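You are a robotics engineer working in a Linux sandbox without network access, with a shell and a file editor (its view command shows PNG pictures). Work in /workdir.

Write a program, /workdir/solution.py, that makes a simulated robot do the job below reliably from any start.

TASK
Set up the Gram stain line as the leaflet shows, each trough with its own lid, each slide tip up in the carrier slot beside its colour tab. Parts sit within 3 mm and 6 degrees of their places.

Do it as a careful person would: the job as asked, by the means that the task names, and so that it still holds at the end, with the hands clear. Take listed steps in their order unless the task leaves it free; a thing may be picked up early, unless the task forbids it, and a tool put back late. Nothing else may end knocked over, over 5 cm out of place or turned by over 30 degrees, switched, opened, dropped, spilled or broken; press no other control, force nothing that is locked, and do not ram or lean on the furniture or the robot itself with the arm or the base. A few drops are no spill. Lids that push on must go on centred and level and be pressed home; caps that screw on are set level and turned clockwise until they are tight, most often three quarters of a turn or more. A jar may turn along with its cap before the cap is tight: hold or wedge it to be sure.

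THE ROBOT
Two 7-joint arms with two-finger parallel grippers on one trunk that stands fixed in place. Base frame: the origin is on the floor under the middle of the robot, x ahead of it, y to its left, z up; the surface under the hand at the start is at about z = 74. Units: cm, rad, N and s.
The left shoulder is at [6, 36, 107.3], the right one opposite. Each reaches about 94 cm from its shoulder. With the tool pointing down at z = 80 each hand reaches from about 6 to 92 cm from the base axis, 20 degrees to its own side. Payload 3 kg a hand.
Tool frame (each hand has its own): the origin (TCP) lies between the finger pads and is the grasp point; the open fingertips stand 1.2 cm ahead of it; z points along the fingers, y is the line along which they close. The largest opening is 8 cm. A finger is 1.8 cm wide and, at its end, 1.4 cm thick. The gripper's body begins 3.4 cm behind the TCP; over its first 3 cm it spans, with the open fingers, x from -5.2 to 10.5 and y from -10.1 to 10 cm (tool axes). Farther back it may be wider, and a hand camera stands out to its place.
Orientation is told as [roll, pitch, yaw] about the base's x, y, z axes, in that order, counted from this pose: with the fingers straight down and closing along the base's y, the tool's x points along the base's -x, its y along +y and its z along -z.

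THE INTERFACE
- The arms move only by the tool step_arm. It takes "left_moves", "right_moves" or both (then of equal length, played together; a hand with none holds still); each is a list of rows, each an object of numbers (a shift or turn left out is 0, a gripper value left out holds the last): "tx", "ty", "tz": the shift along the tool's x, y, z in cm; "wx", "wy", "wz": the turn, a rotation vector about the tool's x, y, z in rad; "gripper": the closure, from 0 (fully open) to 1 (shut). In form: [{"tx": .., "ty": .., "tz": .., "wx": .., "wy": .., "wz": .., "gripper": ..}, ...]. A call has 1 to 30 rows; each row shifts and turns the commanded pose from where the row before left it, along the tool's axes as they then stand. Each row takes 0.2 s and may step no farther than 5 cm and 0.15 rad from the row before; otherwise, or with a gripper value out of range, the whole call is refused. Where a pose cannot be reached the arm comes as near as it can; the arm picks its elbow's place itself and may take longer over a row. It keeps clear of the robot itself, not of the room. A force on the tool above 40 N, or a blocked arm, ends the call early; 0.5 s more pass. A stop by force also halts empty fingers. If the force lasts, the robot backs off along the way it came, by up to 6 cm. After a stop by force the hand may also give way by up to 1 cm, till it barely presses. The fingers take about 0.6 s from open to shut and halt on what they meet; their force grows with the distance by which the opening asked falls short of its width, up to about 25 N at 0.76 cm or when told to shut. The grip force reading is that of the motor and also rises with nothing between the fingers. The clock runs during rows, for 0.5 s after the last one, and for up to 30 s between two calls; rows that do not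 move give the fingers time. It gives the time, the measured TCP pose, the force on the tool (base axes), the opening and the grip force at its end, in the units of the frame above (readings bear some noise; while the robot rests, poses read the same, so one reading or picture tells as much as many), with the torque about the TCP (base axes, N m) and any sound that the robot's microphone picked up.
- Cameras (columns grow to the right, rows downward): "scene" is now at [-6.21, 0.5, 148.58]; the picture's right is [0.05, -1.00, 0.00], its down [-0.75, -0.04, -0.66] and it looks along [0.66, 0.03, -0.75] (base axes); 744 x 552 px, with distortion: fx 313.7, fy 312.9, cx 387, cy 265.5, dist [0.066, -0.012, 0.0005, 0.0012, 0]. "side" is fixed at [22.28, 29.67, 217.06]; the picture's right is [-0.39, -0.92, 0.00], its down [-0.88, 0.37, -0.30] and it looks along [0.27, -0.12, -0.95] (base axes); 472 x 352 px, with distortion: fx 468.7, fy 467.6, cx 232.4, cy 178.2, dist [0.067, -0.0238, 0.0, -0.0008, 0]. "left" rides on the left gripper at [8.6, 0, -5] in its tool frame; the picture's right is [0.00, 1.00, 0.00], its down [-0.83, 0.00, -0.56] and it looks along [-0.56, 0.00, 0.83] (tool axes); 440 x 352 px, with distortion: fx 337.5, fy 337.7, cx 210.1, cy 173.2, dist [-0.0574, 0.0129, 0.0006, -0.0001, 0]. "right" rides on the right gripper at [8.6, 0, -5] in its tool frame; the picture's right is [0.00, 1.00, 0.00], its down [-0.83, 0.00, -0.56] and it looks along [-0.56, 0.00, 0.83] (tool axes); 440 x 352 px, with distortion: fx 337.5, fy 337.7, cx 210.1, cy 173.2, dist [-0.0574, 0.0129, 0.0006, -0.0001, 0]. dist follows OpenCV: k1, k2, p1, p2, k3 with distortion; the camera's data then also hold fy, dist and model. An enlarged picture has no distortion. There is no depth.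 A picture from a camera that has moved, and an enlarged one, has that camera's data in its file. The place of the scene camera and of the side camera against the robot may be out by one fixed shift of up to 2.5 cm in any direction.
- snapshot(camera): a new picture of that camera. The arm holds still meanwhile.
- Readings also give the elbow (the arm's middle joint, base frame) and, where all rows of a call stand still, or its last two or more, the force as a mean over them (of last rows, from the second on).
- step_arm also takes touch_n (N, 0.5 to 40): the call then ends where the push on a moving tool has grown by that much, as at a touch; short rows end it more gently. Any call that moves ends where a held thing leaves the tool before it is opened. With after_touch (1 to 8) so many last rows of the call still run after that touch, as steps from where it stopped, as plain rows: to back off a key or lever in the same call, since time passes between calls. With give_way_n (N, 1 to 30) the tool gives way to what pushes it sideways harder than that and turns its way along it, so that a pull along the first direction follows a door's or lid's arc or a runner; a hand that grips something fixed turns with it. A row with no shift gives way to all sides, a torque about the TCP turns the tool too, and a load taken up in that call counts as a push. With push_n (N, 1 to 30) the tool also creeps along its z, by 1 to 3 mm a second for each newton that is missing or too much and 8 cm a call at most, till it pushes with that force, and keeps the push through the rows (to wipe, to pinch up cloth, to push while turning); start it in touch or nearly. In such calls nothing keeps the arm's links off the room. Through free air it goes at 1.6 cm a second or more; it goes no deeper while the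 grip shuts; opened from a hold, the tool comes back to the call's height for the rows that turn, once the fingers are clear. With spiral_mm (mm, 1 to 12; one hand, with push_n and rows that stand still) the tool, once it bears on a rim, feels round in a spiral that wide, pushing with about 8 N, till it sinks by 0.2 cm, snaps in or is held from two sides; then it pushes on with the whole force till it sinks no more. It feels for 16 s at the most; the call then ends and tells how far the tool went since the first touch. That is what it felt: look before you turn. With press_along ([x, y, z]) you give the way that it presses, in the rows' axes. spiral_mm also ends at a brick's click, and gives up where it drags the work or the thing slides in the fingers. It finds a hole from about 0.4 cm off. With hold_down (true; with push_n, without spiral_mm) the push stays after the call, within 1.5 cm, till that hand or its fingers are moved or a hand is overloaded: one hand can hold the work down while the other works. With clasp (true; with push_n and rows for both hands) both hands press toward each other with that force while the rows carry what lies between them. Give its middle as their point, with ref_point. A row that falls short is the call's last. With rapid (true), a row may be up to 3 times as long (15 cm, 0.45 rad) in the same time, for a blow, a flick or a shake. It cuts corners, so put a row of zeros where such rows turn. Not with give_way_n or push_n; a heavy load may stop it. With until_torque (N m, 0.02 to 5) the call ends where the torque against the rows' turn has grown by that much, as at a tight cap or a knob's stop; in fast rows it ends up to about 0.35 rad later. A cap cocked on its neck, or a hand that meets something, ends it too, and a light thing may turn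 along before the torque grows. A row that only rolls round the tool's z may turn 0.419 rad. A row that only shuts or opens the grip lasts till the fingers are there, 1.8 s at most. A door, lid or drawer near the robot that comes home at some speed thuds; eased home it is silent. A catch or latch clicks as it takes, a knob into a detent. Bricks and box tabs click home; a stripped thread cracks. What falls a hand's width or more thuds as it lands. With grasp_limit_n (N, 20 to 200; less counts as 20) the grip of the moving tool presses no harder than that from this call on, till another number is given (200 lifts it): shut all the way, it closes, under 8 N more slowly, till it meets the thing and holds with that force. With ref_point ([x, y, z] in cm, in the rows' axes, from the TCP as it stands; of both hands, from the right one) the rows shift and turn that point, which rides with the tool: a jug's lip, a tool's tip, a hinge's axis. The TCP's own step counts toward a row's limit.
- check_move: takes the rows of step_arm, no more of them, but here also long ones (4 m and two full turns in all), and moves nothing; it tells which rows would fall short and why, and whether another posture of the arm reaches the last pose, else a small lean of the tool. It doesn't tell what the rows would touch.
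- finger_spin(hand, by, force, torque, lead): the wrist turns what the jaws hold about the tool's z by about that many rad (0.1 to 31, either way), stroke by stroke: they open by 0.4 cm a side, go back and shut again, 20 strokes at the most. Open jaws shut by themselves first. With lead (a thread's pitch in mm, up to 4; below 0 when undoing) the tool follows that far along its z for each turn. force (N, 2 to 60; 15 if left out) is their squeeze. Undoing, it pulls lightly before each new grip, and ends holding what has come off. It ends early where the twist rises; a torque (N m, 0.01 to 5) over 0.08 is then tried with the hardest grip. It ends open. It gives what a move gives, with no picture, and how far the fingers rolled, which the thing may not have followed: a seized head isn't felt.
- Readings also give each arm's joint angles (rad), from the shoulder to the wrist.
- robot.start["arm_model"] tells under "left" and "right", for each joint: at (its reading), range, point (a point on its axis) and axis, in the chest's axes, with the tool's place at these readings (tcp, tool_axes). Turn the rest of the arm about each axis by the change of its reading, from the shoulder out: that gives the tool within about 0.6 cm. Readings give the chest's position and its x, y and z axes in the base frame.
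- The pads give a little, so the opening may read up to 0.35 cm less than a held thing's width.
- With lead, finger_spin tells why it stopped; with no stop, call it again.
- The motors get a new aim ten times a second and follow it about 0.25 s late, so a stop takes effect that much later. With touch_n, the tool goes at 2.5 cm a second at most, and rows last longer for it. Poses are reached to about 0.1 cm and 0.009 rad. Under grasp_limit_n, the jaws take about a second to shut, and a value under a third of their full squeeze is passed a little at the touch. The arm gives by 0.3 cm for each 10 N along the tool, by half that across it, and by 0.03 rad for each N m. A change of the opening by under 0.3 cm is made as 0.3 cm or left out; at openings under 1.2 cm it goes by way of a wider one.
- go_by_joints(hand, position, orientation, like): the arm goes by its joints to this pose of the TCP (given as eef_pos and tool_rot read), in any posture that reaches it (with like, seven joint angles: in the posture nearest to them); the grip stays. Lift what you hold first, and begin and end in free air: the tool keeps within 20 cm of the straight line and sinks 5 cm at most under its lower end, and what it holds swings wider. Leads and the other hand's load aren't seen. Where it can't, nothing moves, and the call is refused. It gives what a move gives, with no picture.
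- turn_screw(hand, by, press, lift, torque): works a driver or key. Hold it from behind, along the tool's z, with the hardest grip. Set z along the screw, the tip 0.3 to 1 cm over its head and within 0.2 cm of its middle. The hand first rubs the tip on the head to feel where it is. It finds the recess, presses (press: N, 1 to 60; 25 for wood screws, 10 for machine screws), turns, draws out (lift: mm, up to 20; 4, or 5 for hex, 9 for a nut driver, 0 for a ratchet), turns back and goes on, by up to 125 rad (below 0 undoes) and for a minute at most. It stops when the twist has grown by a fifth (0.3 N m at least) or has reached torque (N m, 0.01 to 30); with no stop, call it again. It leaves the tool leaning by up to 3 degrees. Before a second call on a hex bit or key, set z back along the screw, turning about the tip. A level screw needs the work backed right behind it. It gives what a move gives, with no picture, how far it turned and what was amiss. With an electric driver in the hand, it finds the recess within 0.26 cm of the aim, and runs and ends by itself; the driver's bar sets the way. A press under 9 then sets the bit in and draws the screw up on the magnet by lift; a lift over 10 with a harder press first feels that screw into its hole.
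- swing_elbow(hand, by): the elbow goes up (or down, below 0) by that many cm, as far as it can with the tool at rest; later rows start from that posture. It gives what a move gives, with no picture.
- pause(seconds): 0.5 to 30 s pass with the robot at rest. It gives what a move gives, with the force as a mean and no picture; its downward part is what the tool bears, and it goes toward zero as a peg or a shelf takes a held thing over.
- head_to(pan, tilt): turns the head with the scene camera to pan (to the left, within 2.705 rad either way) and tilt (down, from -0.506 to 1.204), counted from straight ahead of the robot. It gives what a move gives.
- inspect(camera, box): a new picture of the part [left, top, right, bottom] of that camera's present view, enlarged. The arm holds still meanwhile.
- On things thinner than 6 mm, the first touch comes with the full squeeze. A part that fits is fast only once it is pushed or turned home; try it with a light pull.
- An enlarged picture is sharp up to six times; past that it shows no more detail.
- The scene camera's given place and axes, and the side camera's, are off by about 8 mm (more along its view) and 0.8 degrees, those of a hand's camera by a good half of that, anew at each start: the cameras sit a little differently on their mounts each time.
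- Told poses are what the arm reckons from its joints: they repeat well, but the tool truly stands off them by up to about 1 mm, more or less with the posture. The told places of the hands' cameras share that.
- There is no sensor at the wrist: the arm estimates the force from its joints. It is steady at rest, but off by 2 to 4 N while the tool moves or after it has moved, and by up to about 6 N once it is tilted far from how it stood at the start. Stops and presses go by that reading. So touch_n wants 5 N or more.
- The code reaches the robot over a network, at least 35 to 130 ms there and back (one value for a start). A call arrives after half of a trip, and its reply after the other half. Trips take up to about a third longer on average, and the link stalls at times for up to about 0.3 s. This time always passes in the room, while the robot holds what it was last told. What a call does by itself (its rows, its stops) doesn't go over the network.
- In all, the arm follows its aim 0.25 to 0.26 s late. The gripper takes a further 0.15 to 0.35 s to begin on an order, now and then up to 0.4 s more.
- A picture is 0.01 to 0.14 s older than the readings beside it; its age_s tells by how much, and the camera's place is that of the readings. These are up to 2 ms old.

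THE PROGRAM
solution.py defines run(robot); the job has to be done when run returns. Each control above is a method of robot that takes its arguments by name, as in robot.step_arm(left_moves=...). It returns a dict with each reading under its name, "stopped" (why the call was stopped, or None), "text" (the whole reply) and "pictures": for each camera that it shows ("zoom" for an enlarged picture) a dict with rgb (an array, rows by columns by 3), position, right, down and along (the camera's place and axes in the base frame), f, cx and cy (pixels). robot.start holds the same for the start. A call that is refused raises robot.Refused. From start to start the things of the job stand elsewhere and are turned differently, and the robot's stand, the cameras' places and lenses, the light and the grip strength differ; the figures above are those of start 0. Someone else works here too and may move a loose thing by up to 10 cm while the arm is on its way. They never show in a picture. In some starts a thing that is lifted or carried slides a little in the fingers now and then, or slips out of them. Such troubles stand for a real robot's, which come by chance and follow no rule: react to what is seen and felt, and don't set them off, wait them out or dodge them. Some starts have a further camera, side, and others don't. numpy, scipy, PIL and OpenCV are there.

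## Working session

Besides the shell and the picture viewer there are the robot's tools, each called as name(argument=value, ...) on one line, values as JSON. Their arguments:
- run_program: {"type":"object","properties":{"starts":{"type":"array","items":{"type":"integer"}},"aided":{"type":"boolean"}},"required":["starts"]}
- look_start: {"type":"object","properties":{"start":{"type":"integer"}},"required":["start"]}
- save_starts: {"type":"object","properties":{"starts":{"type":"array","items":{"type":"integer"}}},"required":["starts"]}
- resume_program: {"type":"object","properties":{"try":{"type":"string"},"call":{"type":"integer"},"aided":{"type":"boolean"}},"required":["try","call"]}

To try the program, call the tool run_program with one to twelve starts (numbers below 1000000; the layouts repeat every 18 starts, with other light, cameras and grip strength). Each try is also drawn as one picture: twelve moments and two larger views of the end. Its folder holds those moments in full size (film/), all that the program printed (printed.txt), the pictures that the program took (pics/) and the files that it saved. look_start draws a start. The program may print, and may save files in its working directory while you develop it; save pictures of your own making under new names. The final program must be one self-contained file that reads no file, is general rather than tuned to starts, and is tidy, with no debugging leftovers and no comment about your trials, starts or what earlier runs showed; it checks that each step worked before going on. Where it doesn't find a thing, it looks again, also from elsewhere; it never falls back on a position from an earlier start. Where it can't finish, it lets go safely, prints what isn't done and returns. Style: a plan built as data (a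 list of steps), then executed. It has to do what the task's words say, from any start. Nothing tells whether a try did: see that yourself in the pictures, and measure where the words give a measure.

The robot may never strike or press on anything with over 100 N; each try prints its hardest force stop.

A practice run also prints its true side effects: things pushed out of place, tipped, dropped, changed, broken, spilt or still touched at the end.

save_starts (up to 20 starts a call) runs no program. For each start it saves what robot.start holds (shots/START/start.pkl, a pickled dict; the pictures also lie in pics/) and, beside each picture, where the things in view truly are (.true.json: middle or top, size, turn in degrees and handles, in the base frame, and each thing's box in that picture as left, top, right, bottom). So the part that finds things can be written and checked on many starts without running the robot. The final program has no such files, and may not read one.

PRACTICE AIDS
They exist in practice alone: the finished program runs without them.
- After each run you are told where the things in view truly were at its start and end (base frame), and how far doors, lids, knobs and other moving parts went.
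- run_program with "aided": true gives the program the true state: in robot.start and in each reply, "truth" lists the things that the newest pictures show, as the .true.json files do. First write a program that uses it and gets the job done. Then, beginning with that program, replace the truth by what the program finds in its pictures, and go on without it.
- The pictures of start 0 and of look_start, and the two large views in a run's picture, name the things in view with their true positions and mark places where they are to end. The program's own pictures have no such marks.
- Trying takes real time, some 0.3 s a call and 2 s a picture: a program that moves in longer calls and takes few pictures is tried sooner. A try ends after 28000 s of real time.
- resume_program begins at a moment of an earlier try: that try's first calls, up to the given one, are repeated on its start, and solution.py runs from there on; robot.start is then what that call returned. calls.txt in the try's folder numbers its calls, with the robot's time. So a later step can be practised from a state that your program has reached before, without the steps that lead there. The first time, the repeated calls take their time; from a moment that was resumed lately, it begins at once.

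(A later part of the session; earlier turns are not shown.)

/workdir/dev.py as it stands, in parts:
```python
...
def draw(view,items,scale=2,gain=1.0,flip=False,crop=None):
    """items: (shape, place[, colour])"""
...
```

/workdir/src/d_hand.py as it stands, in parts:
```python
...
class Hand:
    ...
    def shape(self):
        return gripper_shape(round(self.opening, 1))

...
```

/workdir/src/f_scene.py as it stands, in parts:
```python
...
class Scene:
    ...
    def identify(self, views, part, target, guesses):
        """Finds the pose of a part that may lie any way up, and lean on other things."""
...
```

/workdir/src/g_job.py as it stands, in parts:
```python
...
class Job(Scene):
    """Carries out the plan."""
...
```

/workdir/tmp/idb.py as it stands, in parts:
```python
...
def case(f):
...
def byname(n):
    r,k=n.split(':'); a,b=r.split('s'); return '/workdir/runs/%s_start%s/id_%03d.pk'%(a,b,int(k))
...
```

run_program(starts=[6,9,13,14,15,17,24,26], aided=true)

```text
start 6: the program ran to its end; ended at 974 s after 478 calls; force stops 0; side effects: none; picture: runs/013_start6/film.png
truly, at the start (base frame, cm): purple stain trough middle [78.1, -32.7, 77.0], turned 65.0 degrees; purple trough lid middle [84.1, 47.6, 75.3], turned 116.0 degrees; brown stain trough middle [59.0, 34.4, 77.0], turned -82.0 degrees; brown trough lid middle [62.3, -28.6, 75.3], turned -87.0 degrees; white stain trough middle [76.9, -21.2, 77.0], turned -74.0 degrees; white trough lid middle [81.4, 34.5, 75.3], turned 33.0 degrees; red stain trough middle [60.5, 45.8, 77.0], turned -180.0 degrees; red trough lid middle [58.8, -19.0, 75.3], turned -118.0 degrees; drip pan middle [54.2, 14.7, 75.1], turned 0.0 degrees; slide carrier middle [55.7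, -3.5, 75.7], turned 7.0 degrees; green-tipped slide middle [82.5, 6.2, 78.6], turned -90.0 degrees; pink-tipped slide middle [82.5, 23.0, 78.6], turned -90.0 degrees; blue-tipped slide middle [82.5, -5.0, 78.6], turned -90.0 degrees; yellow-tipped slide middle [82.2, 11.8, 78.6], turned -90.0 degrees; orange-tipped slide middle [82.5, 17.4, 78.6], turned -90.0 degrees; white-tipped slide middle [82.3, 0.6, 78.6], turned -90.0 degrees
truly, at the end (base frame, cm): purple stain trough middle [70.1, 25.3, 77.5], turned -90.0 degrees; purple trough lid middle [70.1, 25.3, 81.1], turned 90.0 degrees; brown stain trough middle [70.3, 17.7, 77.5], turned 90.0 degrees; brown trough lid middle [70.2, 17.6, 81.1], turned -90.0 degrees; white stain trough middle [70.3, 10.2, 77.5], turned -90.0 degrees; white trough lid middle [70.2, 10.2, 81.1], turned 91.0 degrees; red stain trough middle [70.2, 2.6, 77.5], turned -90.0 degrees; red trough lid middle [70.2, 2.6, 81.1], turned -90.0 degrees; drip pan middle [70.2, -5.1, 75.6], turned -90.0 degrees; slide carrier middle [70.2, -5.1, 76.6], turned -90.0 degrees; green-tipped slide middle [82.5, 6.2, 78.6], turned -90.0 degrees; pink-tipped slide middle [82.5, 23.0, 78.6], turned -90.0 degrees; blue-tipped slide middle [82.5, -5.0, 78.6], turned -90.0 degrees; yellow-tipped slide middle [82.2, 11.8, 78.6], turned -90.0 degrees; orange-tipped slide middle [82.5, 17.4, 78.6], turned -90.0 degrees; white-tipped slide middle [82.3, 0.6, 78.6], turned -90.0 degrees
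purple trough: dropped on purpose
brown trough: dropped on purpose
white trough: dropped on purpose
red trough: dropped on purpose
brown lid: dropped on purpose
teal drip pan: dropped on purpose
black carrier: dropped on purpose
The stain line is set up.
clock 973.3 real 1620 calls 478

start 9: the program ran to its end; ended at 860 s after 441 calls; force stops 0; side effects: none; picture: runs/013_start9/film.png
truly, at the start (base frame, cm): purple stain trough middle [68.6, -29.0, 77.0], turned -65.0 degrees; purple trough lid middle [60.0, 49.5, 75.3], turned -80.0 degrees; brown stain trough middle [47.6, 34.9, 77.0], turned -91.0 degrees; brown trough lid middle [51.3, -25.6, 75.3], turned 50.0 degrees; white stain trough middle [71.1, -16.3, 77.0], turned -20.0 degrees; white trough lid middle [75.2, 34.6, 75.3], turned -84.0 degrees; red stain trough middle [47.0, 46.1, 77.0], turned -30.0 degrees; red trough lid middle [50.8, -15.9, 75.3], turned 95.0 degrees; drip pan middle [46.0, 22.5, 75.1], turned -121.0 degrees; slide carrier middle [48.2, -0.3, 75.7], turned -17.0 degrees; green-tipped slide middle [72.5, 6.2, 78.6], turned -90.0 degrees; pink-tipped slide middle [72.5, 23.0, 78.6], turned -90.0 degrees; blue-tipped slide middle [72.5, -5.0, 78.6], turned -90.0 degrees; yellow-tipped slide middle [72.2, 11.8, 78.6], turned -90.0 degrees; orange-tipped slide middle [72.5, 17.4, 78.6], turned -90.0 degrees; white-tipped slide middle [72.3, 0.6, 78.6], turned -90.0 degrees
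truly, at the end (base frame, cm): purple stain trough middle [60.2, 25.3, 77.5], turned -90.0 degrees; purple trough lid middle [60.1, 25.3, 81.1], turned -89.0 degrees; brown stain trough middle [60.2, 17.7, 77.5], turned -90.0 degrees; brown trough lid middle [60.1, 17.7, 81.1], turned 90.0 degrees; white stain trough middle [60.3, 10.2, 77.5], turned -90.0 degrees; white trough lid middle [60.3, 10.2, 81.1], turned -90.0 degrees; red stain trough middle [60.2, 2.5, 77.5], turned -90.0 degrees; red trough lid middle [60.2, 2.5, 81.1], turned 90.0 degrees; drip pan middle [60.2, -5.0, 75.6], turned -90.0 degrees; slide carrier middle [58.8, -4.2, 78.4], turned -93.0 degrees; green-tipped slide middle [72.5, 6.2, 78.6], turned -90.0 degrees; pink-tipped slide middle [72.5, 23.0, 78.6], turned -90.0 degrees; blue-tipped slide middle [72.6, -5.0, 78.6], turned -90.0 degrees; yellow-tipped slide middle [72.2, 11.8, 78.6], turned -90.0 degrees; orange-tipped slide middle [72.5, 17.4, 78.6], turned -90.0 degrees; white-tipped slide middle [72.3, 0.6, 78.6], turned -90.0 degrees
purple trough: it is not where it was
white trough: dropped on purpose
red trough: dropped on purpose
red trough: it slipped out of the left hand
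red trough: it slipped out of the left hand
white lid: dropped on purpose
teal drip pan: dropped on purpose
black carrier: dropped on purpose
black carrier: no hand can take it to its place
black carrier: no hand can take it to its place
black carrier: no hand can take it to its place
Not done: black carrier, white slide, orange slide, yellow slide, blue slide, pink slide, green slide
clock 859.9 real 1418 calls 441

start 13: the program ran to its end; ended at 1508 s after 734 calls; force stops 5, the hardest at 57 N; side effects: gs lid red on the floor; picture: runs/013_start13/film.png
truly, at the start (base frame, cm): purple stain trough middle [77.4, -46.1, 77.0], turned 130.0 degrees; purple trough lid middle [77.0, 30.7, 75.3], turned -158.0 degrees; brown stain trough middle [53.2, 23.5, 77.0], turned 114.0 degrees; brown trough lid middle [63.5, -39.0, 75.3], turned -172.0 degrees; white stain trough middle [76.2, -31.6, 77.0], turned -30.0 degrees; white trough lid middle [76.2, 19.1, 75.3], turned 73.0 degrees; red stain trough middle [56.2, 40.1, 77.0], turned -107.0 degrees; red trough lid middle [50.8, -28.5, 75.3], turned -131.0 degrees; drip pan middle [50.6, 10.5, 75.1], turned 82.0 degrees; slide carrier middle [50.9, -5.1, 75.7], turned 159.0 degrees; green-tipped slide middle [77.5, -8.8, 78.6], turned -90.0 degrees; pink-tipped slide middle [77.5, 8.0, 78.6], turned -90.0 degrees; blue-tipped slide middle [77.5, -20.0, 78.6], turned -90.0 degrees; yellow-tipped slide middle [77.3, -3.2, 78.6], turned -90.0 degrees; orange-tipped slide middle [77.5, 2.4, 78.6], turned -90.0 degrees; white-tipped slide middle [77.3, -14.4, 78.6], turned -90.0 degrees
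truly, at the end (base frame, cm): purple stain trough middle [53.9, -30.9, 79.4], turned 40.0 degrees; purple trough lid middle [77.0, 30.7, 75.3], turned -158.0 degrees; brown stain trough middle [65.2, 2.7, 77.5], turned 90.0 degrees; brown trough lid middle [65.2, 2.7, 81.1], turned -90.0 degrees; white stain trough middle [51.0, -40.9, 76.4], turned -8.0 degrees; white trough lid middle [76.2, 19.1, 75.3], turned 73.0 degrees; red stain trough middle [65.3, -12.4, 77.5], turned 90.0 degrees; red trough lid middle [-31.0, -18.7, 1.3], turned -86.0 degrees; drip pan middle [65.2, -20.1, 75.6], turned 90.0 degrees; slide carrier middle [51.2, -14.2, 75.8], turned 81.0 degrees; green-tipped slide middle [77.5, -8.8, 78.6], turned -90.0 degrees; pink-tipped slide middle [77.5, 8.0, 78.6], turned -90.0 degrees; blue-tipped slide middle [77.6, -20.0, 78.6], turned -90.0 degrees; yellow-tipped slide middle [77.3, -3.2, 78.6], turned -90.0 degrees; orange-tipped slide middle [77.5, 2.4, 78.6], turned -90.0 degrees; white-tipped slide middle [77.3, -14.4, 78.6], turned -90.0 degrees
limit at 46 N (the readings are from after the stop); the commanded pose is now the measured one)
white trough: the right arm was stopped or fell short (stopped in row 17 (right hand): the force on the tool passed its limit at 46 N (the readings are from after the stop); the commanded pose is now the measured one)
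white trough: the right arm was stopped or fell short (stopped in row 17 (right hand): the force on the tool passed its limit at 56 N (the readings are from after the stop); the commanded pose is now the measured one)
red trough: dropped on purpose
red trough: it is not seen in the hand
red lid: it is not where it was
red lid: the hand met something on its way down
red lid: the hand met something on its way down
red lid: it does not go into its place
red lid: it was not found
black carrier: dropped on purpose
Traceback (most recent call last):
  File "solution.py", line 1678, in run
    try: _run(_Proxy(robot))
         ~~~~^^^^^^^^^^^^^^^
  File "solution.py", line 1566, in run
    job.execute()
    ~~~~~~~~~~~^^
  File "solution.py", line 1556, in execute
    self.do_step(part)
    ~~~~~~~~~~~~^^^^^^
  File "solution.py", line 1673, in do_step
    else: _do(self, part)
          ~~~^^^^^^^^^^^^
  File "solution.py", line 1526, in do_step
    self.attempt(part)
    ~~~~~~~~~~~~^^^^^^
  File "solution.py", line 1494, in attempt
    if not self.pick(part, transfer):
           ~~~~~~~~~^^^^^^^^^^^^^^^^
  File "solution.py", line 1640, in g
    t = _tm.process_time(); r = f(self, *a, **k)
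                                ~^^^^^^^^^^^^^^^
  File "solution.py", line 1358, in pick
    self.travel(hand, backed(part.place @ grip.tcp, LOOK_BACK), grip.width + part.kind.room)
    ~~~~~~~~~~~^^^^^^^^^^^^^^^^^^^^^^^^^^^^^^^^^^^^^^^^^^^^^^^^^^^^^^^^^^^^^^^^^^^^^^^^^^^^^
  File "solution.py", line 980, in travel
    hand.move(self.route(hand, hand.aim, end) + [end], opening=opening)
    ~~~~~~~~~^^^^^^^^^^^^^^^^^^^^^^^^^^^^^^^^^^^^^^^^^^^^^^^^^^^^^^^^^^
  File "solution.py", line 772, in move
    self.play(queue + [start], opening)
    ~~~~~~~~~^^^^^^^^^^^^^^^^^^^^^^^^^^
  File "solution.py", line 747, in play
    reply = self.robot.step_arm(**{self.name + "_moves": rows}, **options)
  File "solution.py", line 1589, in call
    if _S['clock'] > 1500 or _tm.time() - _S['t0'] > 3000: raise SystemError('dev budget')
                                                           ^^^^^^^^^^^^^^^^^^^^^^^^^^^^^^^
SystemError: dev budget

clock 1508.1 real 2465 calls 734

start 14: the program ran to its end; ended at 874 s after 463 calls; force stops 0; side effects: gs drip on the floor; picture: runs/013_start14/film.png
truly, at the start (base frame, cm): purple stain trough middle [67.8, -34.9, 77.0], turned -55.0 degrees; purple trough lid middle [72.6, 51.6, 75.3], turned 76.0 degrees; brown stain trough middle [51.0, 35.3, 77.0], turned -101.0 degrees; brown trough lid middle [52.0, -28.9, 75.3], turned -79.0 degrees; white stain trough middle [66.6, -17.2, 77.0], turned -80.0 degrees; white trough lid middle [66.5, 36.4, 75.3], turned 73.0 degrees; red stain trough middle [53.5, 50.7, 77.0], turned -96.0 degrees; red trough lid middle [45.6, -16.3, 75.3], turned 169.0 degrees; drip pan middle [45.9, 23.1, 75.1], turned -174.0 degrees; slide carrier middle [45.9, 2.5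, 75.7], turned -60.0 degrees; green-tipped slide middle [72.5, 6.2, 78.6], turned -90.0 degrees; pink-tipped slide middle [72.5, 23.0, 78.6], turned -90.0 degrees; blue-tipped slide middle [72.5, -5.0, 78.6], turned -90.0 degrees; yellow-tipped slide middle [72.2, 11.8, 78.6], turned -90.0 degrees; orange-tipped slide middle [72.5, 17.4, 78.6], turned -90.0 degrees; white-tipped slide middle [72.3, 0.6, 78.6], turned -90.0 degrees
truly, at the end (base frame, cm): purple stain trough middle [60.2, 25.3, 77.5], turned 90.0 degrees; purple trough lid middle [60.2, 25.3, 81.1], turned 90.0 degrees; brown stain trough middle [60.2, 17.7, 77.5], turned -90.0 degrees; brown trough lid middle [60.2, 17.7, 81.1], turned -90.0 degrees; white stain trough middle [60.3, 10.1, 77.5], turned -90.0 degrees; white trough lid middle [60.3, 10.1, 81.1], turned 90.0 degrees; red stain trough middle [60.2, 2.5, 77.5], turned -90.0 degrees; red trough lid middle [60.2, 2.4, 81.1], turned -90.0 degrees; drip pan middle [25.1, 27.2, 1.1], turned -148.0 degrees; slide carrier middle [45.9, 2.2, 75.7], turned -58.0 degrees; green-tipped slide middle [72.5, 6.2, 78.6], turned -90.0 degrees; pink-tipped slide middle [72.5, 23.0, 78.6], turned -90.0 degrees; blue-tipped slide middle [72.5, -5.0, 78.6], turned -90.0 degrees; yellow-tipped slide middle [72.2, 11.8, 78.6], turned -90.0 degrees; orange-tipped slide middle [72.5, 17.4, 78.6], turned -90.0 degrees; white-tipped slide middle [72.3, 0.6, 78.6], turned -90.0 degrees
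purple trough: dropped on purpose
brown trough: the fingers did not close on it
white trough: dropped on purpose
red trough: dropped on purpose
red trough: it slipped out of the left hand
red lid: dropped on purpose
teal drip pan: dropped on purpose
teal drip pan: it was not found
teal drip pan: it was not found
teal drip pan: it was not found
Not done: teal drip pan, black carrier, white slide, orange slide, yellow slide, blue slide, pink slide, green slide
clock 874.0 real 1445 calls 463

start 15: the program ran to its end; ended at 585 s after 326 calls; force stops 0; side effects: none; picture: runs/013_start15/film.png
truly, at the start (base frame, cm): purple stain trough middle [59.4, -36.3, 77.0], turned -103.0 degrees; purple trough lid middle [52.9, 47.0, 75.3], turned -38.0 degrees; brown stain trough middle [42.5, 36.1, 77.0], turned -79.0 degrees; brown trough lid middle [43.9, -42.0, 75.3], turned -122.0 degrees; white stain trough middle [56.7, -26.6, 77.0], turned -67.0 degrees; white trough lid middle [57.6, 34.1, 75.3], turned -117.0 degrees; red stain trough middle [39.8, 48.2, 77.0], turned -32.0 degrees; red trough lid middle [40.0, -24.6, 75.3], turned 18.0 degrees; drip pan middle [36.3, 16.2, 75.1], turned -21.0 degrees; slide carrier middle [38.0, -9.0, 75.7], turned 24.0 degrees; green-tipped slide middle [62.5, 1.2, 78.6], turned -90.0 degrees; pink-tipped slide middle [62.5, 18.0, 78.6], turned -90.0 degrees; blue-tipped slide middle [62.6, -10.0, 78.6], turned -90.0 degrees; yellow-tipped slide middle [62.2, 6.8, 78.6], turned -90.0 degrees; orange-tipped slide middle [62.5, 12.4, 78.6], turned -90.0 degrees; white-tipped slide middle [62.3, -4.4, 78.6], turned -90.0 degrees
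truly, at the end (base frame, cm): purple stain trough middle [50.2, 20.3, 77.5], turned -90.0 degrees; purple trough lid middle [50.2, 20.3, 81.1], turned -90.0 degrees; brown stain trough middle [50.2, 12.7, 77.5], turned -90.0 degrees; brown trough lid middle [50.3, 12.8, 81.1], turned 90.0 degrees; white stain trough middle [50.1, 5.2, 77.5], turned -90.0 degrees; white trough lid middle [50.1, 5.2, 81.1], turned -90.0 degrees; red stain trough middle [50.2, -2.5, 77.5], turned -90.0 degrees; red trough lid middle [50.2, -2.5, 81.1], turned -90.0 degrees; drip pan middle [50.2, -10.1, 75.6], turned -89.0 degrees; slide carrier middle [50.3, -10.1, 76.6], turned 91.0 degrees; green-tipped slide middle [62.5, 1.2, 78.6], turned -90.0 degrees; pink-tipped slide middle [62.5, 18.0, 78.6], turned -90.0 degrees; blue-tipped slide middle [62.6, -10.0, 78.6], turned -90.0 degrees; yellow-tipped slide middle [62.2, 6.8, 78.6], turned -90.0 degrees; orange-tipped slide middle [62.5, 12.4, 78.6], turned -90.0 degrees; white-tipped slide middle [62.3, -4.4, 78.6], turned -90.0 degrees
white trough: dropped on purpose
brown lid: dropped on purpose
white lid: dropped on purpose
black carrier: dropped on purpose
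The stain line is set up.
clock 585.2 real 1001 calls 326

start 17: the program ran to its end; ended at 646 s after 328 calls; force stops 0; side effects: none; picture: runs/013_start17/film.png
truly, at the start (base frame, cm): purple stain trough middle [59.6, -43.0, 77.0], turned -170.0 degrees; purple trough lid middle [72.3, 43.6, 75.3], turned 118.0 degrees; brown stain trough middle [49.8, 30.3, 77.0], turned -122.0 degrees; brown trough lid middle [48.4, -34.0, 75.3], turned -107.0 degrees; white stain trough middle [66.2, -25.1, 77.0], turned -120.0 degrees; white trough lid middle [74.8, 31.4, 75.3], turned -94.0 degrees; red stain trough middle [54.1, 45.7, 77.0], turned 144.0 degrees; red trough lid middle [48.8, -21.0, 75.3], turned -76.0 degrees; drip pan middle [45.9, 16.6, 75.1], turned -75.0 degrees; slide carrier middle [45.1, -3.6, 75.7], turned -11.0 degrees; green-tipped slide middle [72.5, 1.2, 78.6], turned -90.0 degrees; pink-tipped slide middle [72.5, 18.0, 78.6], turned -90.0 degrees; blue-tipped slide middle [72.6, -10.0, 78.6], turned -90.0 degrees; yellow-tipped slide middle [72.2, 6.8, 78.6], turned -90.0 degrees; orange-tipped slide middle [72.5, 12.4, 78.6], turned -90.0 degrees; white-tipped slide middle [72.3, -4.4, 78.6], turned -90.0 degrees
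truly, at the end (base frame, cm): purple stain trough middle [60.2, 20.3, 77.5], turned 90.0 degrees; purple trough lid middle [60.1, 20.3, 81.1], turned 90.0 degrees; brown stain trough middle [60.2, 12.7, 77.5], turned -90.0 degrees; brown trough lid middle [60.2, 12.7, 81.1], turned -90.0 degrees; white stain trough middle [60.1, 5.2, 77.5], turned -90.0 degrees; white trough lid middle [60.2, 5.1, 81.1], turned -90.0 degrees; red stain trough middle [60.2, -2.5, 77.5], turned -90.0 degrees; red trough lid middle [60.3, -2.5, 81.1], turned -90.0 degrees; drip pan middle [47.5, -4.9, 76.5], turned -26.0 degrees; slide carrier middle [45.0, -3.6, 75.7], turned -12.0 degrees; green-tipped slide middle [72.5, 1.2, 78.6], turned -90.0 degrees; pink-tipped slide middle [72.5, 18.0, 78.6], turned -90.0 degrees; blue-tipped slide middle [72.6, -10.0, 78.6], turned -90.0 degrees; yellow-tipped slide middle [72.2, 6.8, 78.6], turned -90.0 degrees; orange-tipped slide middle [72.5, 12.4, 78.6], turned -90.0 degrees; white-tipped slide middle [72.3, -4.4, 78.6], turned -90.0 degrees
purple trough: it is not where it was
brown trough: dropped on purpose
red trough: dropped on purpose
teal drip pan: dropped on purpose
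teal drip pan: no hand can take it to its place
teal drip pan: no hand can take it to its place
teal drip pan: no hand can take it to its place
Not done: teal drip pan, black carrier, white slide, orange slide, yellow slide, blue slide, pink slide, green slide
clock 645.9 real 1104 calls 328

start 24: the program ran to its end; ended at 692 s after 326 calls; force stops 0; side effects: none; picture: runs/013_start24/film.png
truly, at the start (base frame, cm): purple stain trough middle [78.1, -32.7, 77.0], turned 65.0 degrees; purple trough lid middle [84.1, 47.6, 75.3], turned 116.0 degrees; brown stain trough middle [59.0, 34.4, 77.0], turned -82.0 degrees; brown trough lid middle [62.3, -28.6, 75.3], turned -87.0 degrees; white stain trough middle [76.9, -21.2, 77.0], turned -74.0 degrees; white trough lid middle [81.4, 34.5, 75.3], turned 33.0 degrees; red stain trough middle [60.5, 45.8, 77.0], turned -180.0 degrees; red trough lid middle [58.8, -19.0, 75.3], turned -118.0 degrees; drip pan middle [54.2, 14.7, 75.1], turned 0.0 degrees; slide carrier middle [55.7, -3.5, 75.7], turned 7.0 degrees; green-tipped slide middle [82.5, 6.2, 78.6], turned -90.0 degrees; pink-tipped slide middle [82.5, 23.0, 78.6], turned -90.0 degrees; blue-tipped slide middle [82.5, -5.0, 78.6], turned -90.0 degrees; yellow-tipped slide middle [82.2, 11.8, 78.6], turned -90.0 degrees; orange-tipped slide middle [82.5, 17.4, 78.6], turned -90.0 degrees; white-tipped slide middle [82.3, 0.6, 78.6], turned -90.0 degrees
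truly, at the end (base frame, cm): purple stain trough middle [70.1, 25.4, 77.5], turned -90.0 degrees; purple trough lid middle [70.1, 25.3, 81.1], turned 90.0 degrees; brown stain trough middle [70.1, 17.8, 77.5], turned -90.0 degrees; brown trough lid middle [70.1, 17.8, 81.1], turned -89.0 degrees; white stain trough middle [70.2, 10.1, 77.5], turned -90.0 degrees; white trough lid middle [70.2, 10.1, 81.1], turned 90.0 degrees; red stain trough middle [70.2, 2.5, 77.5], turned -90.0 degrees; red trough lid middle [70.2, 2.6, 81.1], turned -90.0 degrees; drip pan middle [70.1, -5.1, 75.6], turned -90.0 degrees; slide carrier middle [70.0, -5.3, 77.4], turned -90.0 degrees; green-tipped slide middle [82.5, 6.2, 78.6], turned -90.0 degrees; pink-tipped slide middle [82.5, 23.0, 78.6], turned -90.0 degrees; blue-tipped slide middle [82.5, -5.0, 78.6], turned -90.0 degrees; yellow-tipped slide middle [82.2, 11.8, 78.6], turned -90.0 degrees; orange-tipped slide middle [82.5, 17.4, 78.6], turned -90.0 degrees; white-tipped slide middle [82.3, 0.6, 78.6], turned -90.0 degrees
purple trough: dropped on purpose
white trough: dropped on purpose
black carrier: dropped on purpose
black carrier: no hand can take it to its place
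black carrier: no hand can take it to its place
black carrier: no hand can take it to its place
Not done: black carrier, white slide, orange slide, yellow slide, blue slide, pink slide, green slide
clock 692.0 real 1222 calls 326

start 26: the program ran to its end; ended at 893 s after 490 calls; force stops 0; side effects: none; picture: runs/013_start26/film.png
truly, at the start (base frame, cm): purple stain trough middle [50.5, -41.2, 77.0], turned -45.0 degrees; purple trough lid middle [58.2, 39.2, 75.3], turned 50.0 degrees; brown stain trough middle [28.6, 28.8, 77.0], turned 32.0 degrees; brown trough lid middle [37.1, -41.1, 75.3], turned -5.0 degrees; white stain trough middle [47.4, -28.8, 77.0], turned -98.0 degrees; white trough lid middle [48.8, 27.9, 75.3], turned -105.0 degrees; red stain trough middle [30.6, 39.7, 77.0], turned -80.0 degrees; red trough lid middle [27.8, -28.9, 75.3], turned 124.0 degrees; drip pan middle [25.7, -1.2, 75.1], turned -51.0 degrees; slide carrier middle [27.1, -13.8, 75.7], turned 10.0 degrees; green-tipped slide middle [52.5, -3.8, 78.6], turned -90.0 degrees; pink-tipped slide middle [52.5, 13.0, 78.6], turned -90.0 degrees; blue-tipped slide middle [52.6, -15.0, 78.6], turned -90.0 degrees; yellow-tipped slide middle [52.3, 1.8, 78.6], turned -90.0 degrees; orange-tipped slide middle [52.5, 7.4, 78.6], turned -90.0 degrees; white-tipped slide middle [52.3, -9.4, 78.6], turned -90.0 degrees
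truly, at the end (base frame, cm): purple stain trough middle [40.2, 15.3, 77.5], turned 90.0 degrees; purple trough lid middle [40.2, 15.3, 81.1], turned 90.0 degrees; brown stain trough middle [40.2, 7.7, 77.5], turned 91.0 degrees; brown trough lid middle [40.2, 7.8, 81.1], turned -90.0 degrees; white stain trough middle [40.2, 0.2, 77.5], turned -90.0 degrees; white trough lid middle [40.2, 0.2, 81.1], turned -90.0 degrees; red stain trough middle [40.2, -7.4, 77.5], turned 90.0 degrees; red trough lid middle [40.2, -7.5, 81.1], turned 89.0 degrees; drip pan middle [40.3, -15.1, 75.6], turned -90.0 degrees; slide carrier middle [40.2, -15.0, 76.6], turned 90.0 degrees; green-tipped slide middle [52.5, -3.8, 78.6], turned -90.0 degrees; pink-tipped slide middle [52.5, 13.0, 78.6], turned -90.0 degrees; blue-tipped slide middle [52.6, -15.0, 78.6], turned -90.0 degrees; yellow-tipped slide middle [52.3, 1.8, 78.6], turned -90.0 degrees; orange-tipped slide middle [52.5, 7.4, 78.6], turned -90.0 degrees; white-tipped slide middle [52.3, -9.4, 78.6], turned -90.0 degrees
purple trough: dropped on purpose
brown trough: dropped on purpose
white trough: dropped on purpose
red trough: dropped on purpose
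purple lid: dropped on purpose
purple lid: the fingers did not close on it
black carrier: dropped on purpose
The stain line is set up.
clock 893.2 real 1537 calls 490
```

```bash
cd /workdir && head -c 1500 runs/013_start13/printed.txt | cut -c1-150; grep -v "track\|settle\|  fit\|check_hold" runs/013_start13/log.txt | awk '$1>55 && $1<330' | cut -c1-210 | head -90
```

```text
purple trough: dropped on purpose
purple trough: it was not found
brown trough: dropped on purpose
brown trough: it is not where it was
white trough: the hand met something on its way down
white trough: the hand met something on its way down
white trough: dropped on purpose
white trough: it is not where it was
white trough: the right arm was stopped or fell short (stopped in row 17 (right hand): the force on the tool passed its limit at 57 N (the readings ar
white trough: the right arm was stopped or fell short (stopped in row 17 (right hand): the force on the tool passed its limit at 45 N (the readings ar
white trough: the right arm was stopped or fell short (stopped in row 18 (right hand): the force on the tool passed its limit at 46 N (the readings ar
white trough: the right arm was stopped or fell short (stopped in row 17 (right hand): the force on the tool passed its limit at 46 N (the readings ar
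white trough: the right arm was stopped or fell short (stopped in row 17 (right hand): the force on the tool passed its limit at 56 N (the readings ar
red trough: dropped on purpose
red trough: it is not seen in the hand
red lid: it is not where it 
 55.5   #43 r 12  [63.01, -6.79, 85.28] [0.0, -0.002, 0.001] F [0.3, -2.4, 3.1] o 8.0   
 63.0   #45 r 16  [31.85, -49.93, 104.12] [-0.002, -0.005, 0.002] F [0.2, -1.0, 1.3] o 8.0   
 63.0 calibrate right ('[65.11 -4.82 74.52|0.000 0.000 0.004]', array([132.22, 139.03, 139.5 ], dtype=float32)) (3.9s)
 63.0 find_stand ((['white', 'orange', 'yellow', 'blue', 'pink', 'green'], ['pink', 'orange', 'yellow', 'green', 'white', 'blue']), '[77.34 -5.88 74.02|0.000 0.000 0.004]', '[86.13 -16.60 74.02|0.000 0.504 0.03
 63.0 survey [] (21.7s)
 63.0 choose purple trough ('right', 4.8, '[63.35 10.37 79.82|0.000 -0.000 0.004]', '[76.14 -47.04 79.32|0.000 -0.000 0.708]') (0.4s)
 91.4   #53 r 14  [76.01, -47.04, 87.39] [0.002, 0.0, 0.707] F [-1.2, -1.4, 3.0] o 6.0   
 97.4   #56 r 18 {'touch_n': 7.0} [76.0, -47.2, 79.36] [0.002, 0.0, 0.707] F [-1.2, -1.4, 2.2] o 6.0   
 99.1   #57 r 1 {'grasp_limit_n': 200} [76.0, -47.2, 79.37] [0.002, 0.0, 0.707] F [-1.0, -1.2, 2.1] o 4.76   
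 99.1 pick purple trough (True, '[77.39 -46.02 73.79|0.003 -0.012 0.695]', 'TRUE [77.4, -46.1, 77.0] yaw 130.0 tilt 0 z [74.0, 80.0]') (2.5s)
103.3   #59 r 13  [72.83, -32.88, 90.6] [0.12, 0.098, 0.541] F [1.2, -1.7, 1.5] o 4.76   
105.0   #60 r 6  [71.35, -26.09, 90.59] [0.115, 0.103, 0.456] F [0.4, -0.5, 2.9] o 6.26   
106.4   #61 r 1  [71.35, -26.1, 90.58] [0.115, 0.103, 0.456] F [0.4, -0.6, 3.1] o 0.0   
106.4 CHAOS purple trough
107.5   #62 r 1  [71.35, -26.1, 90.59] [0.115, 0.103, 0.456] F [0.4, -0.6, 2.9] o 1.2   
109.5   #63 r 7  [72.5, -26.48, 98.46] [0.115, 0.103, 0.456] F [0.8, -0.9, 1.8] o 1.2   
109.5 release right purple trough ('[72.12 -24.91 84.93|0.115 0.093 0.445]', 'TRUE [64.0, -30.4, 79.8] yaw 81.0 tilt 90 z [74.0, 85.7]') (0.0s)
109.5 recover right purple trough  (0.0s)
112.9   #64 r 14  [31.9, -49.76, 103.97] [-0.003, -0.003, -0.003] F [0.1, -0.1, 1.7] o 7.98   
117.5   #67 r 13  [64.77, -26.34, 92.66] [0.0, 0.0, -1.14] F [1.0, -1.6, 2.7] o 7.98   
121.0   #70 r 14  [61.72, -32.25, 92.65] [0.0, 0.0, 0.157] F [1.6, -2.0, 1.4] o 7.98   
124.7   #73 r 15  [66.99, -36.74, 92.68] [0.002, 0.0, 1.567] F [-1.8, -0.6, 2.2] o 7.98   
128.2   #76 r 14  [72.23, -32.85, 92.65] [0.005, 0.003, 2.862] F [0.2, -1.4, 1.7] o 7.98   
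129.4   #77 swing [28.69, -41.2, 130.21] [-0.398, 0.564, 0.511, 1.737, -0.333, 0.929, -2.611]
129.4 IDENT purple trough 4 target [ 67.12 -31.41  77.02] False TRUE [64.0, -30.4, 79.8] yaw 81.0 tilt 90 z [74.0, 85.7] (32s)
165.9   #80 r 29  [69.79, -21.78, 92.74] [0.0, 0.0, -0.565] F [-0.5, -0.8, 2.1] o 7.98   
167.6   #81 r 6  [69.34, -20.14, 92.7] [0.0, 0.002, -1.053] F [-0.5, -0.2, 1.6] o 7.98   
171.1   #84 r 14  [66.83, -26.22, 92.72] [-0.004, -0.003, 0.255] F [1.2, -0.1, 2.9] o 7.98   
174.8   #87 r 15  [72.45, -30.18, 92.76] [0.002, 0.003, 1.651] F [-0.4, 1.0, 1.6] o 7.98   
178.3   #90 r 14  [77.46, -25.93, 92.66] [-0.004, -0.005, 2.953] F [-0.9, -0.3, 1.3] o 7.98   
178.3 IDENT purple trough 4 target [ 72.12 -24.91  77.02] False TRUE [64.0, -30.4, 79.8] yaw 81.0 tilt 90 z [74.0, 85.7] (29s)
213.7   #92 r 27  [31.8, -49.94, 104.01] [0.001, -0.003, -0.004] F [-0.6, -0.1, 1.9] o 7.98   
220.0   #97 l 9  [50.18, 51.45, 108.39] [-0.002, -0.002, -0.73] F [-0.8, -0.6, 1.5] o 8.0   
222.6   #100 l 9  [32.13, 49.94, 103.93] [0.002, -0.002, -0.002] F [-0.4, -0.5, 2.5] o 8.0   
226.0   #101 r 14  [58.58, -22.4, 108.74] [-0.005, 0.0, 1.278] F [-0.5, -0.5, 0.7] o 7.98   
232.7   #104 r 22  [61.3, -23.37, 95.06] [-0.007, 0.007, -1.079] F [0.2, -1.8, 2.2] o 7.98   
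236.1   #107 r 14  [58.49, -29.47, 95.2] [0.002, -0.003, 0.213] F [-0.6, -1.0, 0.6] o 7.98   
239.8   #110 r 15  [64.12, -33.61, 95.19] [-0.002, 0.002, 1.618] F [-2.1, 0.4, 2.1] o 7.98   
243.3   #113 r 14  [69.11, -29.45, 95.19] [-0.001, -0.002, 2.922] F [0.1, -2.1, 3.7] o 7.98   
244.6   #114 swing [26.11, -39.39, 132.82] [-0.374, 0.442, 0.527, 1.852, -0.271, 0.923, -2.646]
244.6 IDENT purple trough 4 target [ 63.91 -28.3   79.45] False TRUE [64.0, -30.4, 79.8] yaw 81.0 tilt 90 z [74.0, 85.7] (26s)
275.7   #117 r 22  [48.71, -58.66, 108.75] [0.0, -0.002, 0.567] F [-0.6, -0.5, 1.1] o 7.98   
281.6   #120 r 17  [61.48, -25.83, 95.01] [0.0, -0.007, -1.127] F [0.5, -1.1, 2.7] o 7.98   
285.1   #123 r 14  [58.5, -31.72, 95.08] [0.002, 0.005, 0.176] F [0.4, 0.1, 0.4] o 7.98   
288.8   #126 r 15  [63.89, -36.19, 95.25] [-0.002, -0.005, 1.576] F [-0.2, -1.2, 3.0] o 7.98   
292.3   #129 r 14  [69.12, -32.18, 95.17] [0.0, -0.002, 2.873] F [-1.1, 0.5, 1.8] o 7.98   
293.6   #130 swing [25.79, -40.6, 132.9] [-0.445, 0.442, 0.557, 1.861, -0.286, 0.922, -2.628]
293.6 IDENT purple trough 4 target [ 63.91 -30.81  79.45] False TRUE [64.0, -30.4, 79.8] yaw 81.0 tilt 90 z [74.0, 85.7] (25s)
325.2   #132 r 26  [31.97, -50.05, 104.03] [-0.002, -0.005, 0.004] F [0.9, -1.2, 1.6] o 7.98   
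326.2   #133 swing [-5.6, -21.99, 134.39] [-0.759, -0.834, 0.26, 2.855, 0.216, 1.11, -0.684]
326.2 choose brown trough ('left', 4.8, '[65.08 2.78 79.82|0.000 -0.000 0.004]', '[53.03 23.50 79.32|0.000 0.000 0.417]') (0.5s)
329.3   #135 l 12  [53.12, 23.38, 87.37] [0.0, -0.004, 0.415] F [-3.1, -0.6, -0.1] o 6.0   
```

View /workdir/runs/013_start13/film.png

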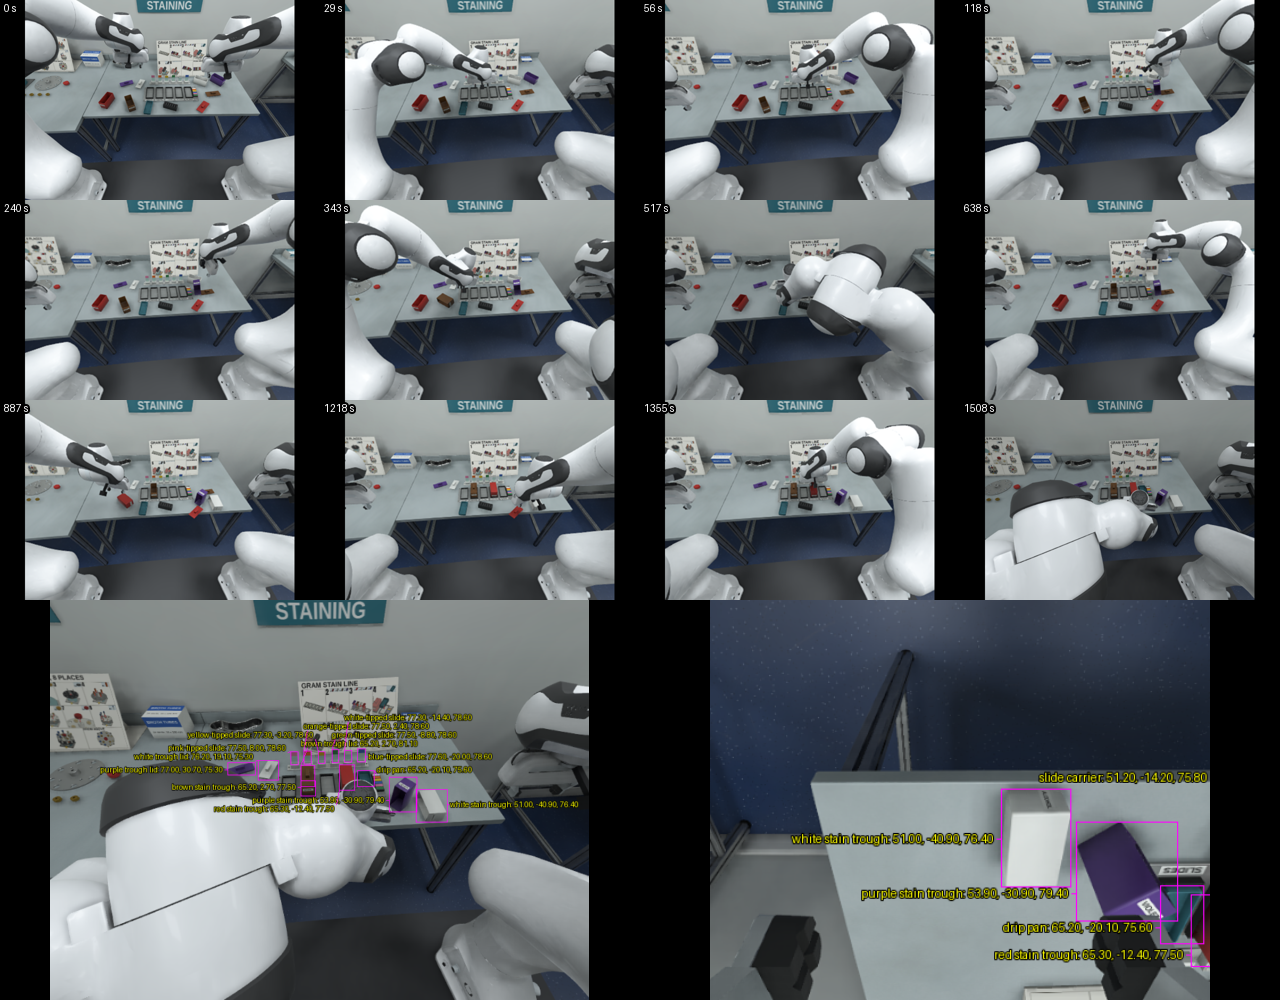

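```bash
cd /workdir && ls runs/013_start13/id_* | head -5; cat tmp/a10.py; ./py tmp/idb.py 013s13:78 013s13:114 2>&1 | cut -c1-200
```

```text
runs/013_start13/id_078.pk
runs/013_start13/id_091.pk
runs/013_start13/id_115.pk
runs/013_start13/id_131.pk
runs/013_start13/id_160.pk
from tmp.idb import *
from multiprocessing import Pool
def one(f):
    j,part,views,d=case(f); t=time.time()
    r=j.identify(views,part,d['target'],d['guesses'])
    return '%s %s %s true tilt %s z %s (%.0fs)'%(name(f),part.name,'None' if r is None else 'err %.2f %.0f'%error(part,r,d['truth']),d['truth'].get('tilt'),d['truth']['centre'][2],time.time()-t)
if __name__=='__main__':
    fs=[byname(n) for n in sys.argv[1:]] if ':' in sys.argv[1] else files(sys.argv[1])
    with Pool(2) as P:
        for r in P.imap(one,fs): print(r,flush=True)
013s13:78 {'name': 'purple stain trough', 'centre': [64.0, -30.4, 79.8], 'size': [4.8, 10.8, 6.0], 'yaw': 81.0, 'tilt': 90, 'foot_top_z': [74.0, 85.7]}
Traceback (most recent call last):
  File "/workdir/tmp/idb.py", line 26, in <module>
    j,part,views,d=case(byname(n)); print(n,d['truth'])
                   ~~~~^^^^^^^^^^^
  File "/workdir/tmp/idb.py", line 8, in case
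    d=pickle.load(open(f,'rb')); j=Job(Fake()); j.rack=d['rack']
                  ~~~~^^^^^^^^
FileNotFoundError: [Errno 2] No such file or directory: '/workdir/runs/013_start13/id_114.pk'
```

```bash
cd /workdir && ./py tmp/idb.py 013s13:78 013s13:115 2>&1 | cut -c1-200
```

```text
013s13:78 {'name': 'purple stain trough', 'centre': [64.0, -30.4, 79.8], 'size': [4.8, 10.8, 6.0], 'yaw': 81.0, 'tilt': 90, 'foot_top_z': [74.0, 85.7]}
013s13:115 {'name': 'purple stain trough', 'centre': [64.0, -30.4, 79.8], 'size': [4.8, 10.8, 6.0], 'yaw': 81.0, 'tilt': 90, 'foot_top_z': [74.0, 85.7]}
```

View /workdir/tmp/m0.png

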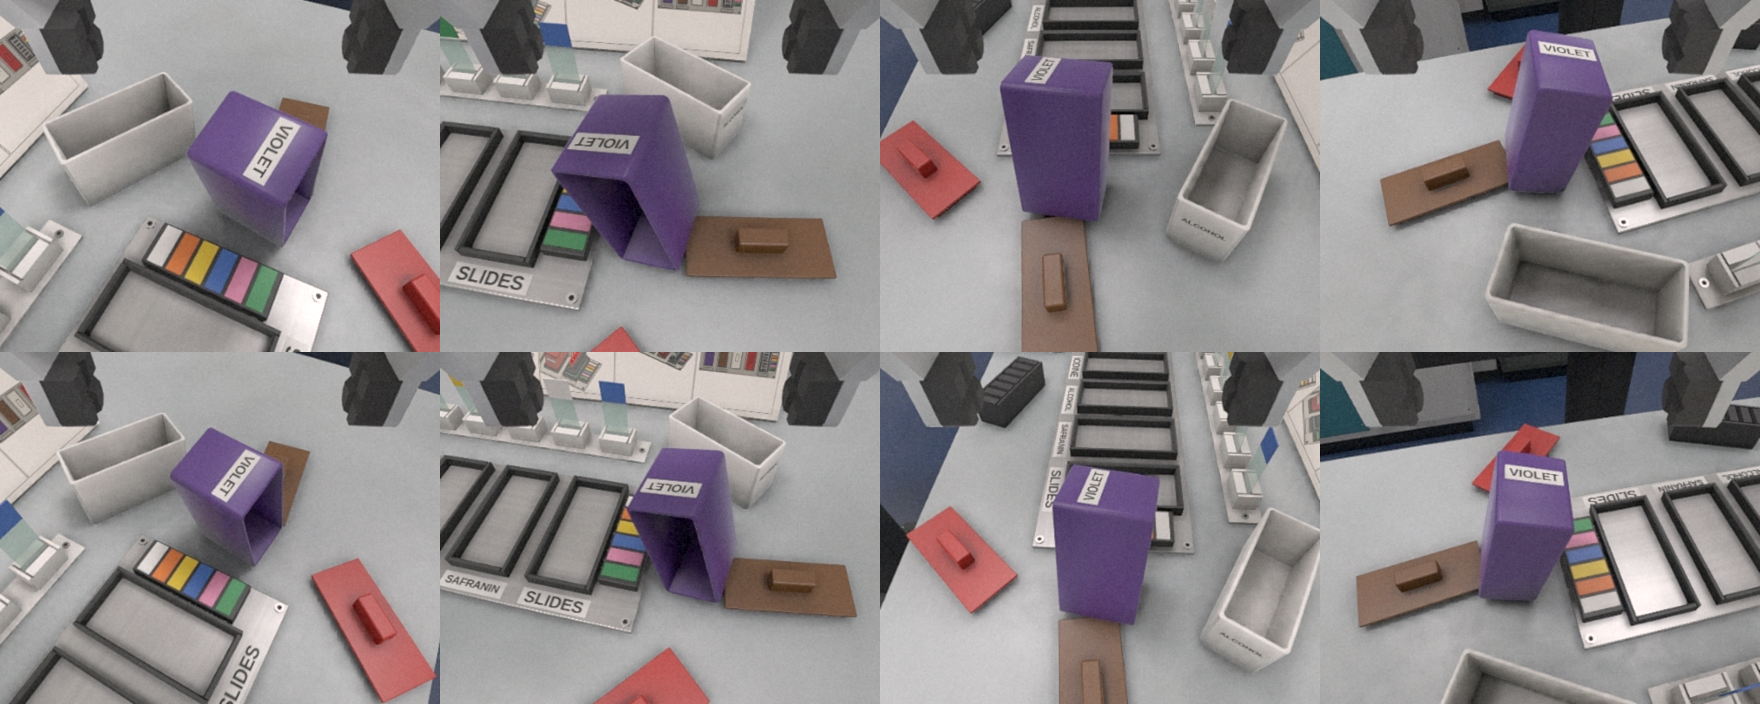

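```bash
cd /workdir && cat > tmp/a11.py <<'E'
from tmp.idb import *
al=align; log=[]
def al2(views,shape,place,spread,rounds=0):
    r=al(views,shape,place,spread,rounds); m=lambda p:(p@shape.middle)[:3,3]
    print(rounds,m(place),'->',m(r[0]),'x',r[0][:3,0],'z',r[0][:3,2],'%.2f'%r[1]); log.append(r); return r
Job.identify.__globals__['align']=al2
j,part,views,d=case(byname(sys.argv[1])); print(d['truth']); r=j.identify(views,part,d['target'],d['guesses'])
cat([draw(v,[(part.shape,log[-1][0])],1,1.3,flip=True) for v in views],cols=4)
E
./py tmp/a11.py 013s13:115
```

```text
{'name': 'purple stain trough', 'centre': [64.0, -30.4, 79.8], 'size': [4.8, 10.8, 6.0], 'yaw': 81.0, 'tilt': 90, 'foot_top_z': [74.0, 85.7]}
0 [ 63.905 -28.295  79.45 ] -> [ 64.02  -28.423  79.501] x [-0.003  0.002 -1.   ] z [ 0.088 -0.996 -0.002] 0.17
10 [ 65.105 -27.895  77.02 ] -> [ 64.411 -28.004  76.569] x [ 0.322  0.922 -0.215] z [0.03  0.217 0.976] 0.30
10 [ 65.905 -30.695  78.62 ] -> [ 65.891 -30.354  78.499] x [ 0.985  0.165 -0.043] z [0.043 0.004 0.999] 0.30
10 [ 63.905 -30.295  79.45 ] -> [ 63.211 -30.209  79.686] x [ 0.147 -0.279 -0.949] z [ 0.973 -0.13   0.189] 0.50
10 [ 64.468 -29.463  79.45 ] -> [ 63.213 -30.213  79.685] x [ 0.147 -0.28  -0.949] z [ 0.972 -0.136  0.191] 0.51
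10 [ 65.101 -27.582  76.42 ] -> [ 64.523 -28.212  75.932] x [ 0.178  0.941 -0.287] z [ 0.983 -0.182  0.014] 0.43
10 [ 62.109 -29.435  78.02 ] -> [ 61.719 -29.321  78.025] x [ 0.98  -0.184 -0.078] z [-0.159 -0.956  0.247] 0.25
0 [ 63.213 -30.213  79.685] -> [ 63.321 -30.254  79.671] x [ 0.124 -0.272 -0.954] z [-0.975  0.144 -0.168] 0.35
0 [ 63.321 -30.254  79.671] -> [ 63.539 -30.282  79.632] x [ 0.077 -0.265 -0.961] z [-0.982  0.144 -0.119] 0.40
```

View /workdir/tmp/m0.png

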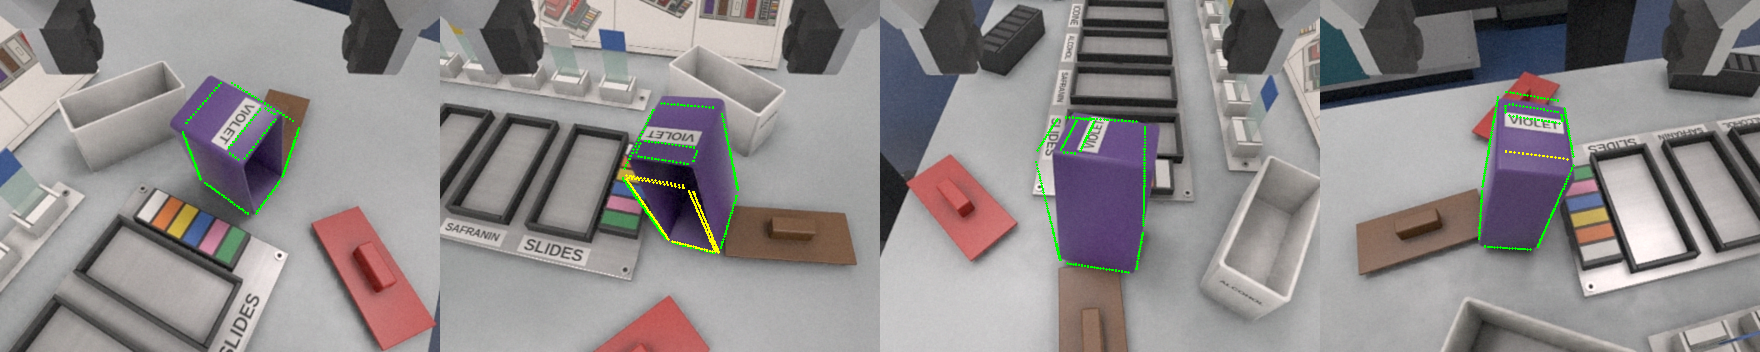

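```bash
cd /workdir && for s in 9 17 24; do grep "IDENT\|find_again\|free_spots\|detour" runs/013_start$s/log.txt | tail -6 | cut -c1-200; ls runs/013_start$s/id_* | tail -3; done
```

```text
788.9 detour black carrier  (2.2s)
788.9 detour black carrier  (3.7s)
831.9 IDENT black carrier 4 target [58.16 -4.49 78.93] (array([58.77, -4.31, 78.17]), 'tilt 44') TRUE [58.8, -4.2, 78.4] yaw -93.0 tilt 44 z [74.9, 81.8] (3s)
831.9 find_again black carrier [58.23 -5.35 76.95|-0.743 0.218 -0.250] (3.6s)
831.9 detour black carrier  (2.1s)
831.9 detour black carrier  (2.9s)
runs/013_start9/id_402.pk
runs/013_start9/id_419.pk
runs/013_start9/id_436.pk
597.4 detour teal drip pan  (0.0s)
597.4 detour teal drip pan  (0.5s)
634.4 IDENT teal drip pan 4 target [47.05 -4.68 76.4 ] (array([47.35, -4.84, 76.43]), 'tilt 129') TRUE [47.5, -4.9, 76.5] yaw -26.0 tilt 131 z [74.0, 79.1] (2s)
634.4 find_again teal drip pan [48.12 -5.21 77.13|-2.258 0.006 1.117] (2.7s)
634.4 detour teal drip pan  (0.0s)
634.4 detour teal drip pan  (0.6s)
runs/013_start17/id_285.pk
runs/013_start17/id_303.pk
runs/013_start17/id_324.pk
637.5 detour black carrier  (1.5s)
637.5 detour black carrier  (2.8s)
672.9 IDENT black carrier 4 target [70.05 -5.44 77.22] (array([70.05, -5.43, 77.22]), 'tilt 43') TRUE [70.0, -5.3, 77.4] yaw -90.0 tilt 42 z [74.9, 79.8] (3s)
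672.9 find_again black carrier [70.05 -6.57 75.96|-0.742 -0.000 -0.004] (3.3s)
672.9 detour black carrier  (1.9s)
672.9 detour black carrier  (2.4s)
runs/013_start24/id_293.pk
runs/013_start24/id_308.pk
runs/013_start24/id_323.pk
```

```bash
cd /workdir && ./py tmp/idb.py 013s9:436 013s17:324 013s24:323 >/dev/null
```

```text
(no output)
```

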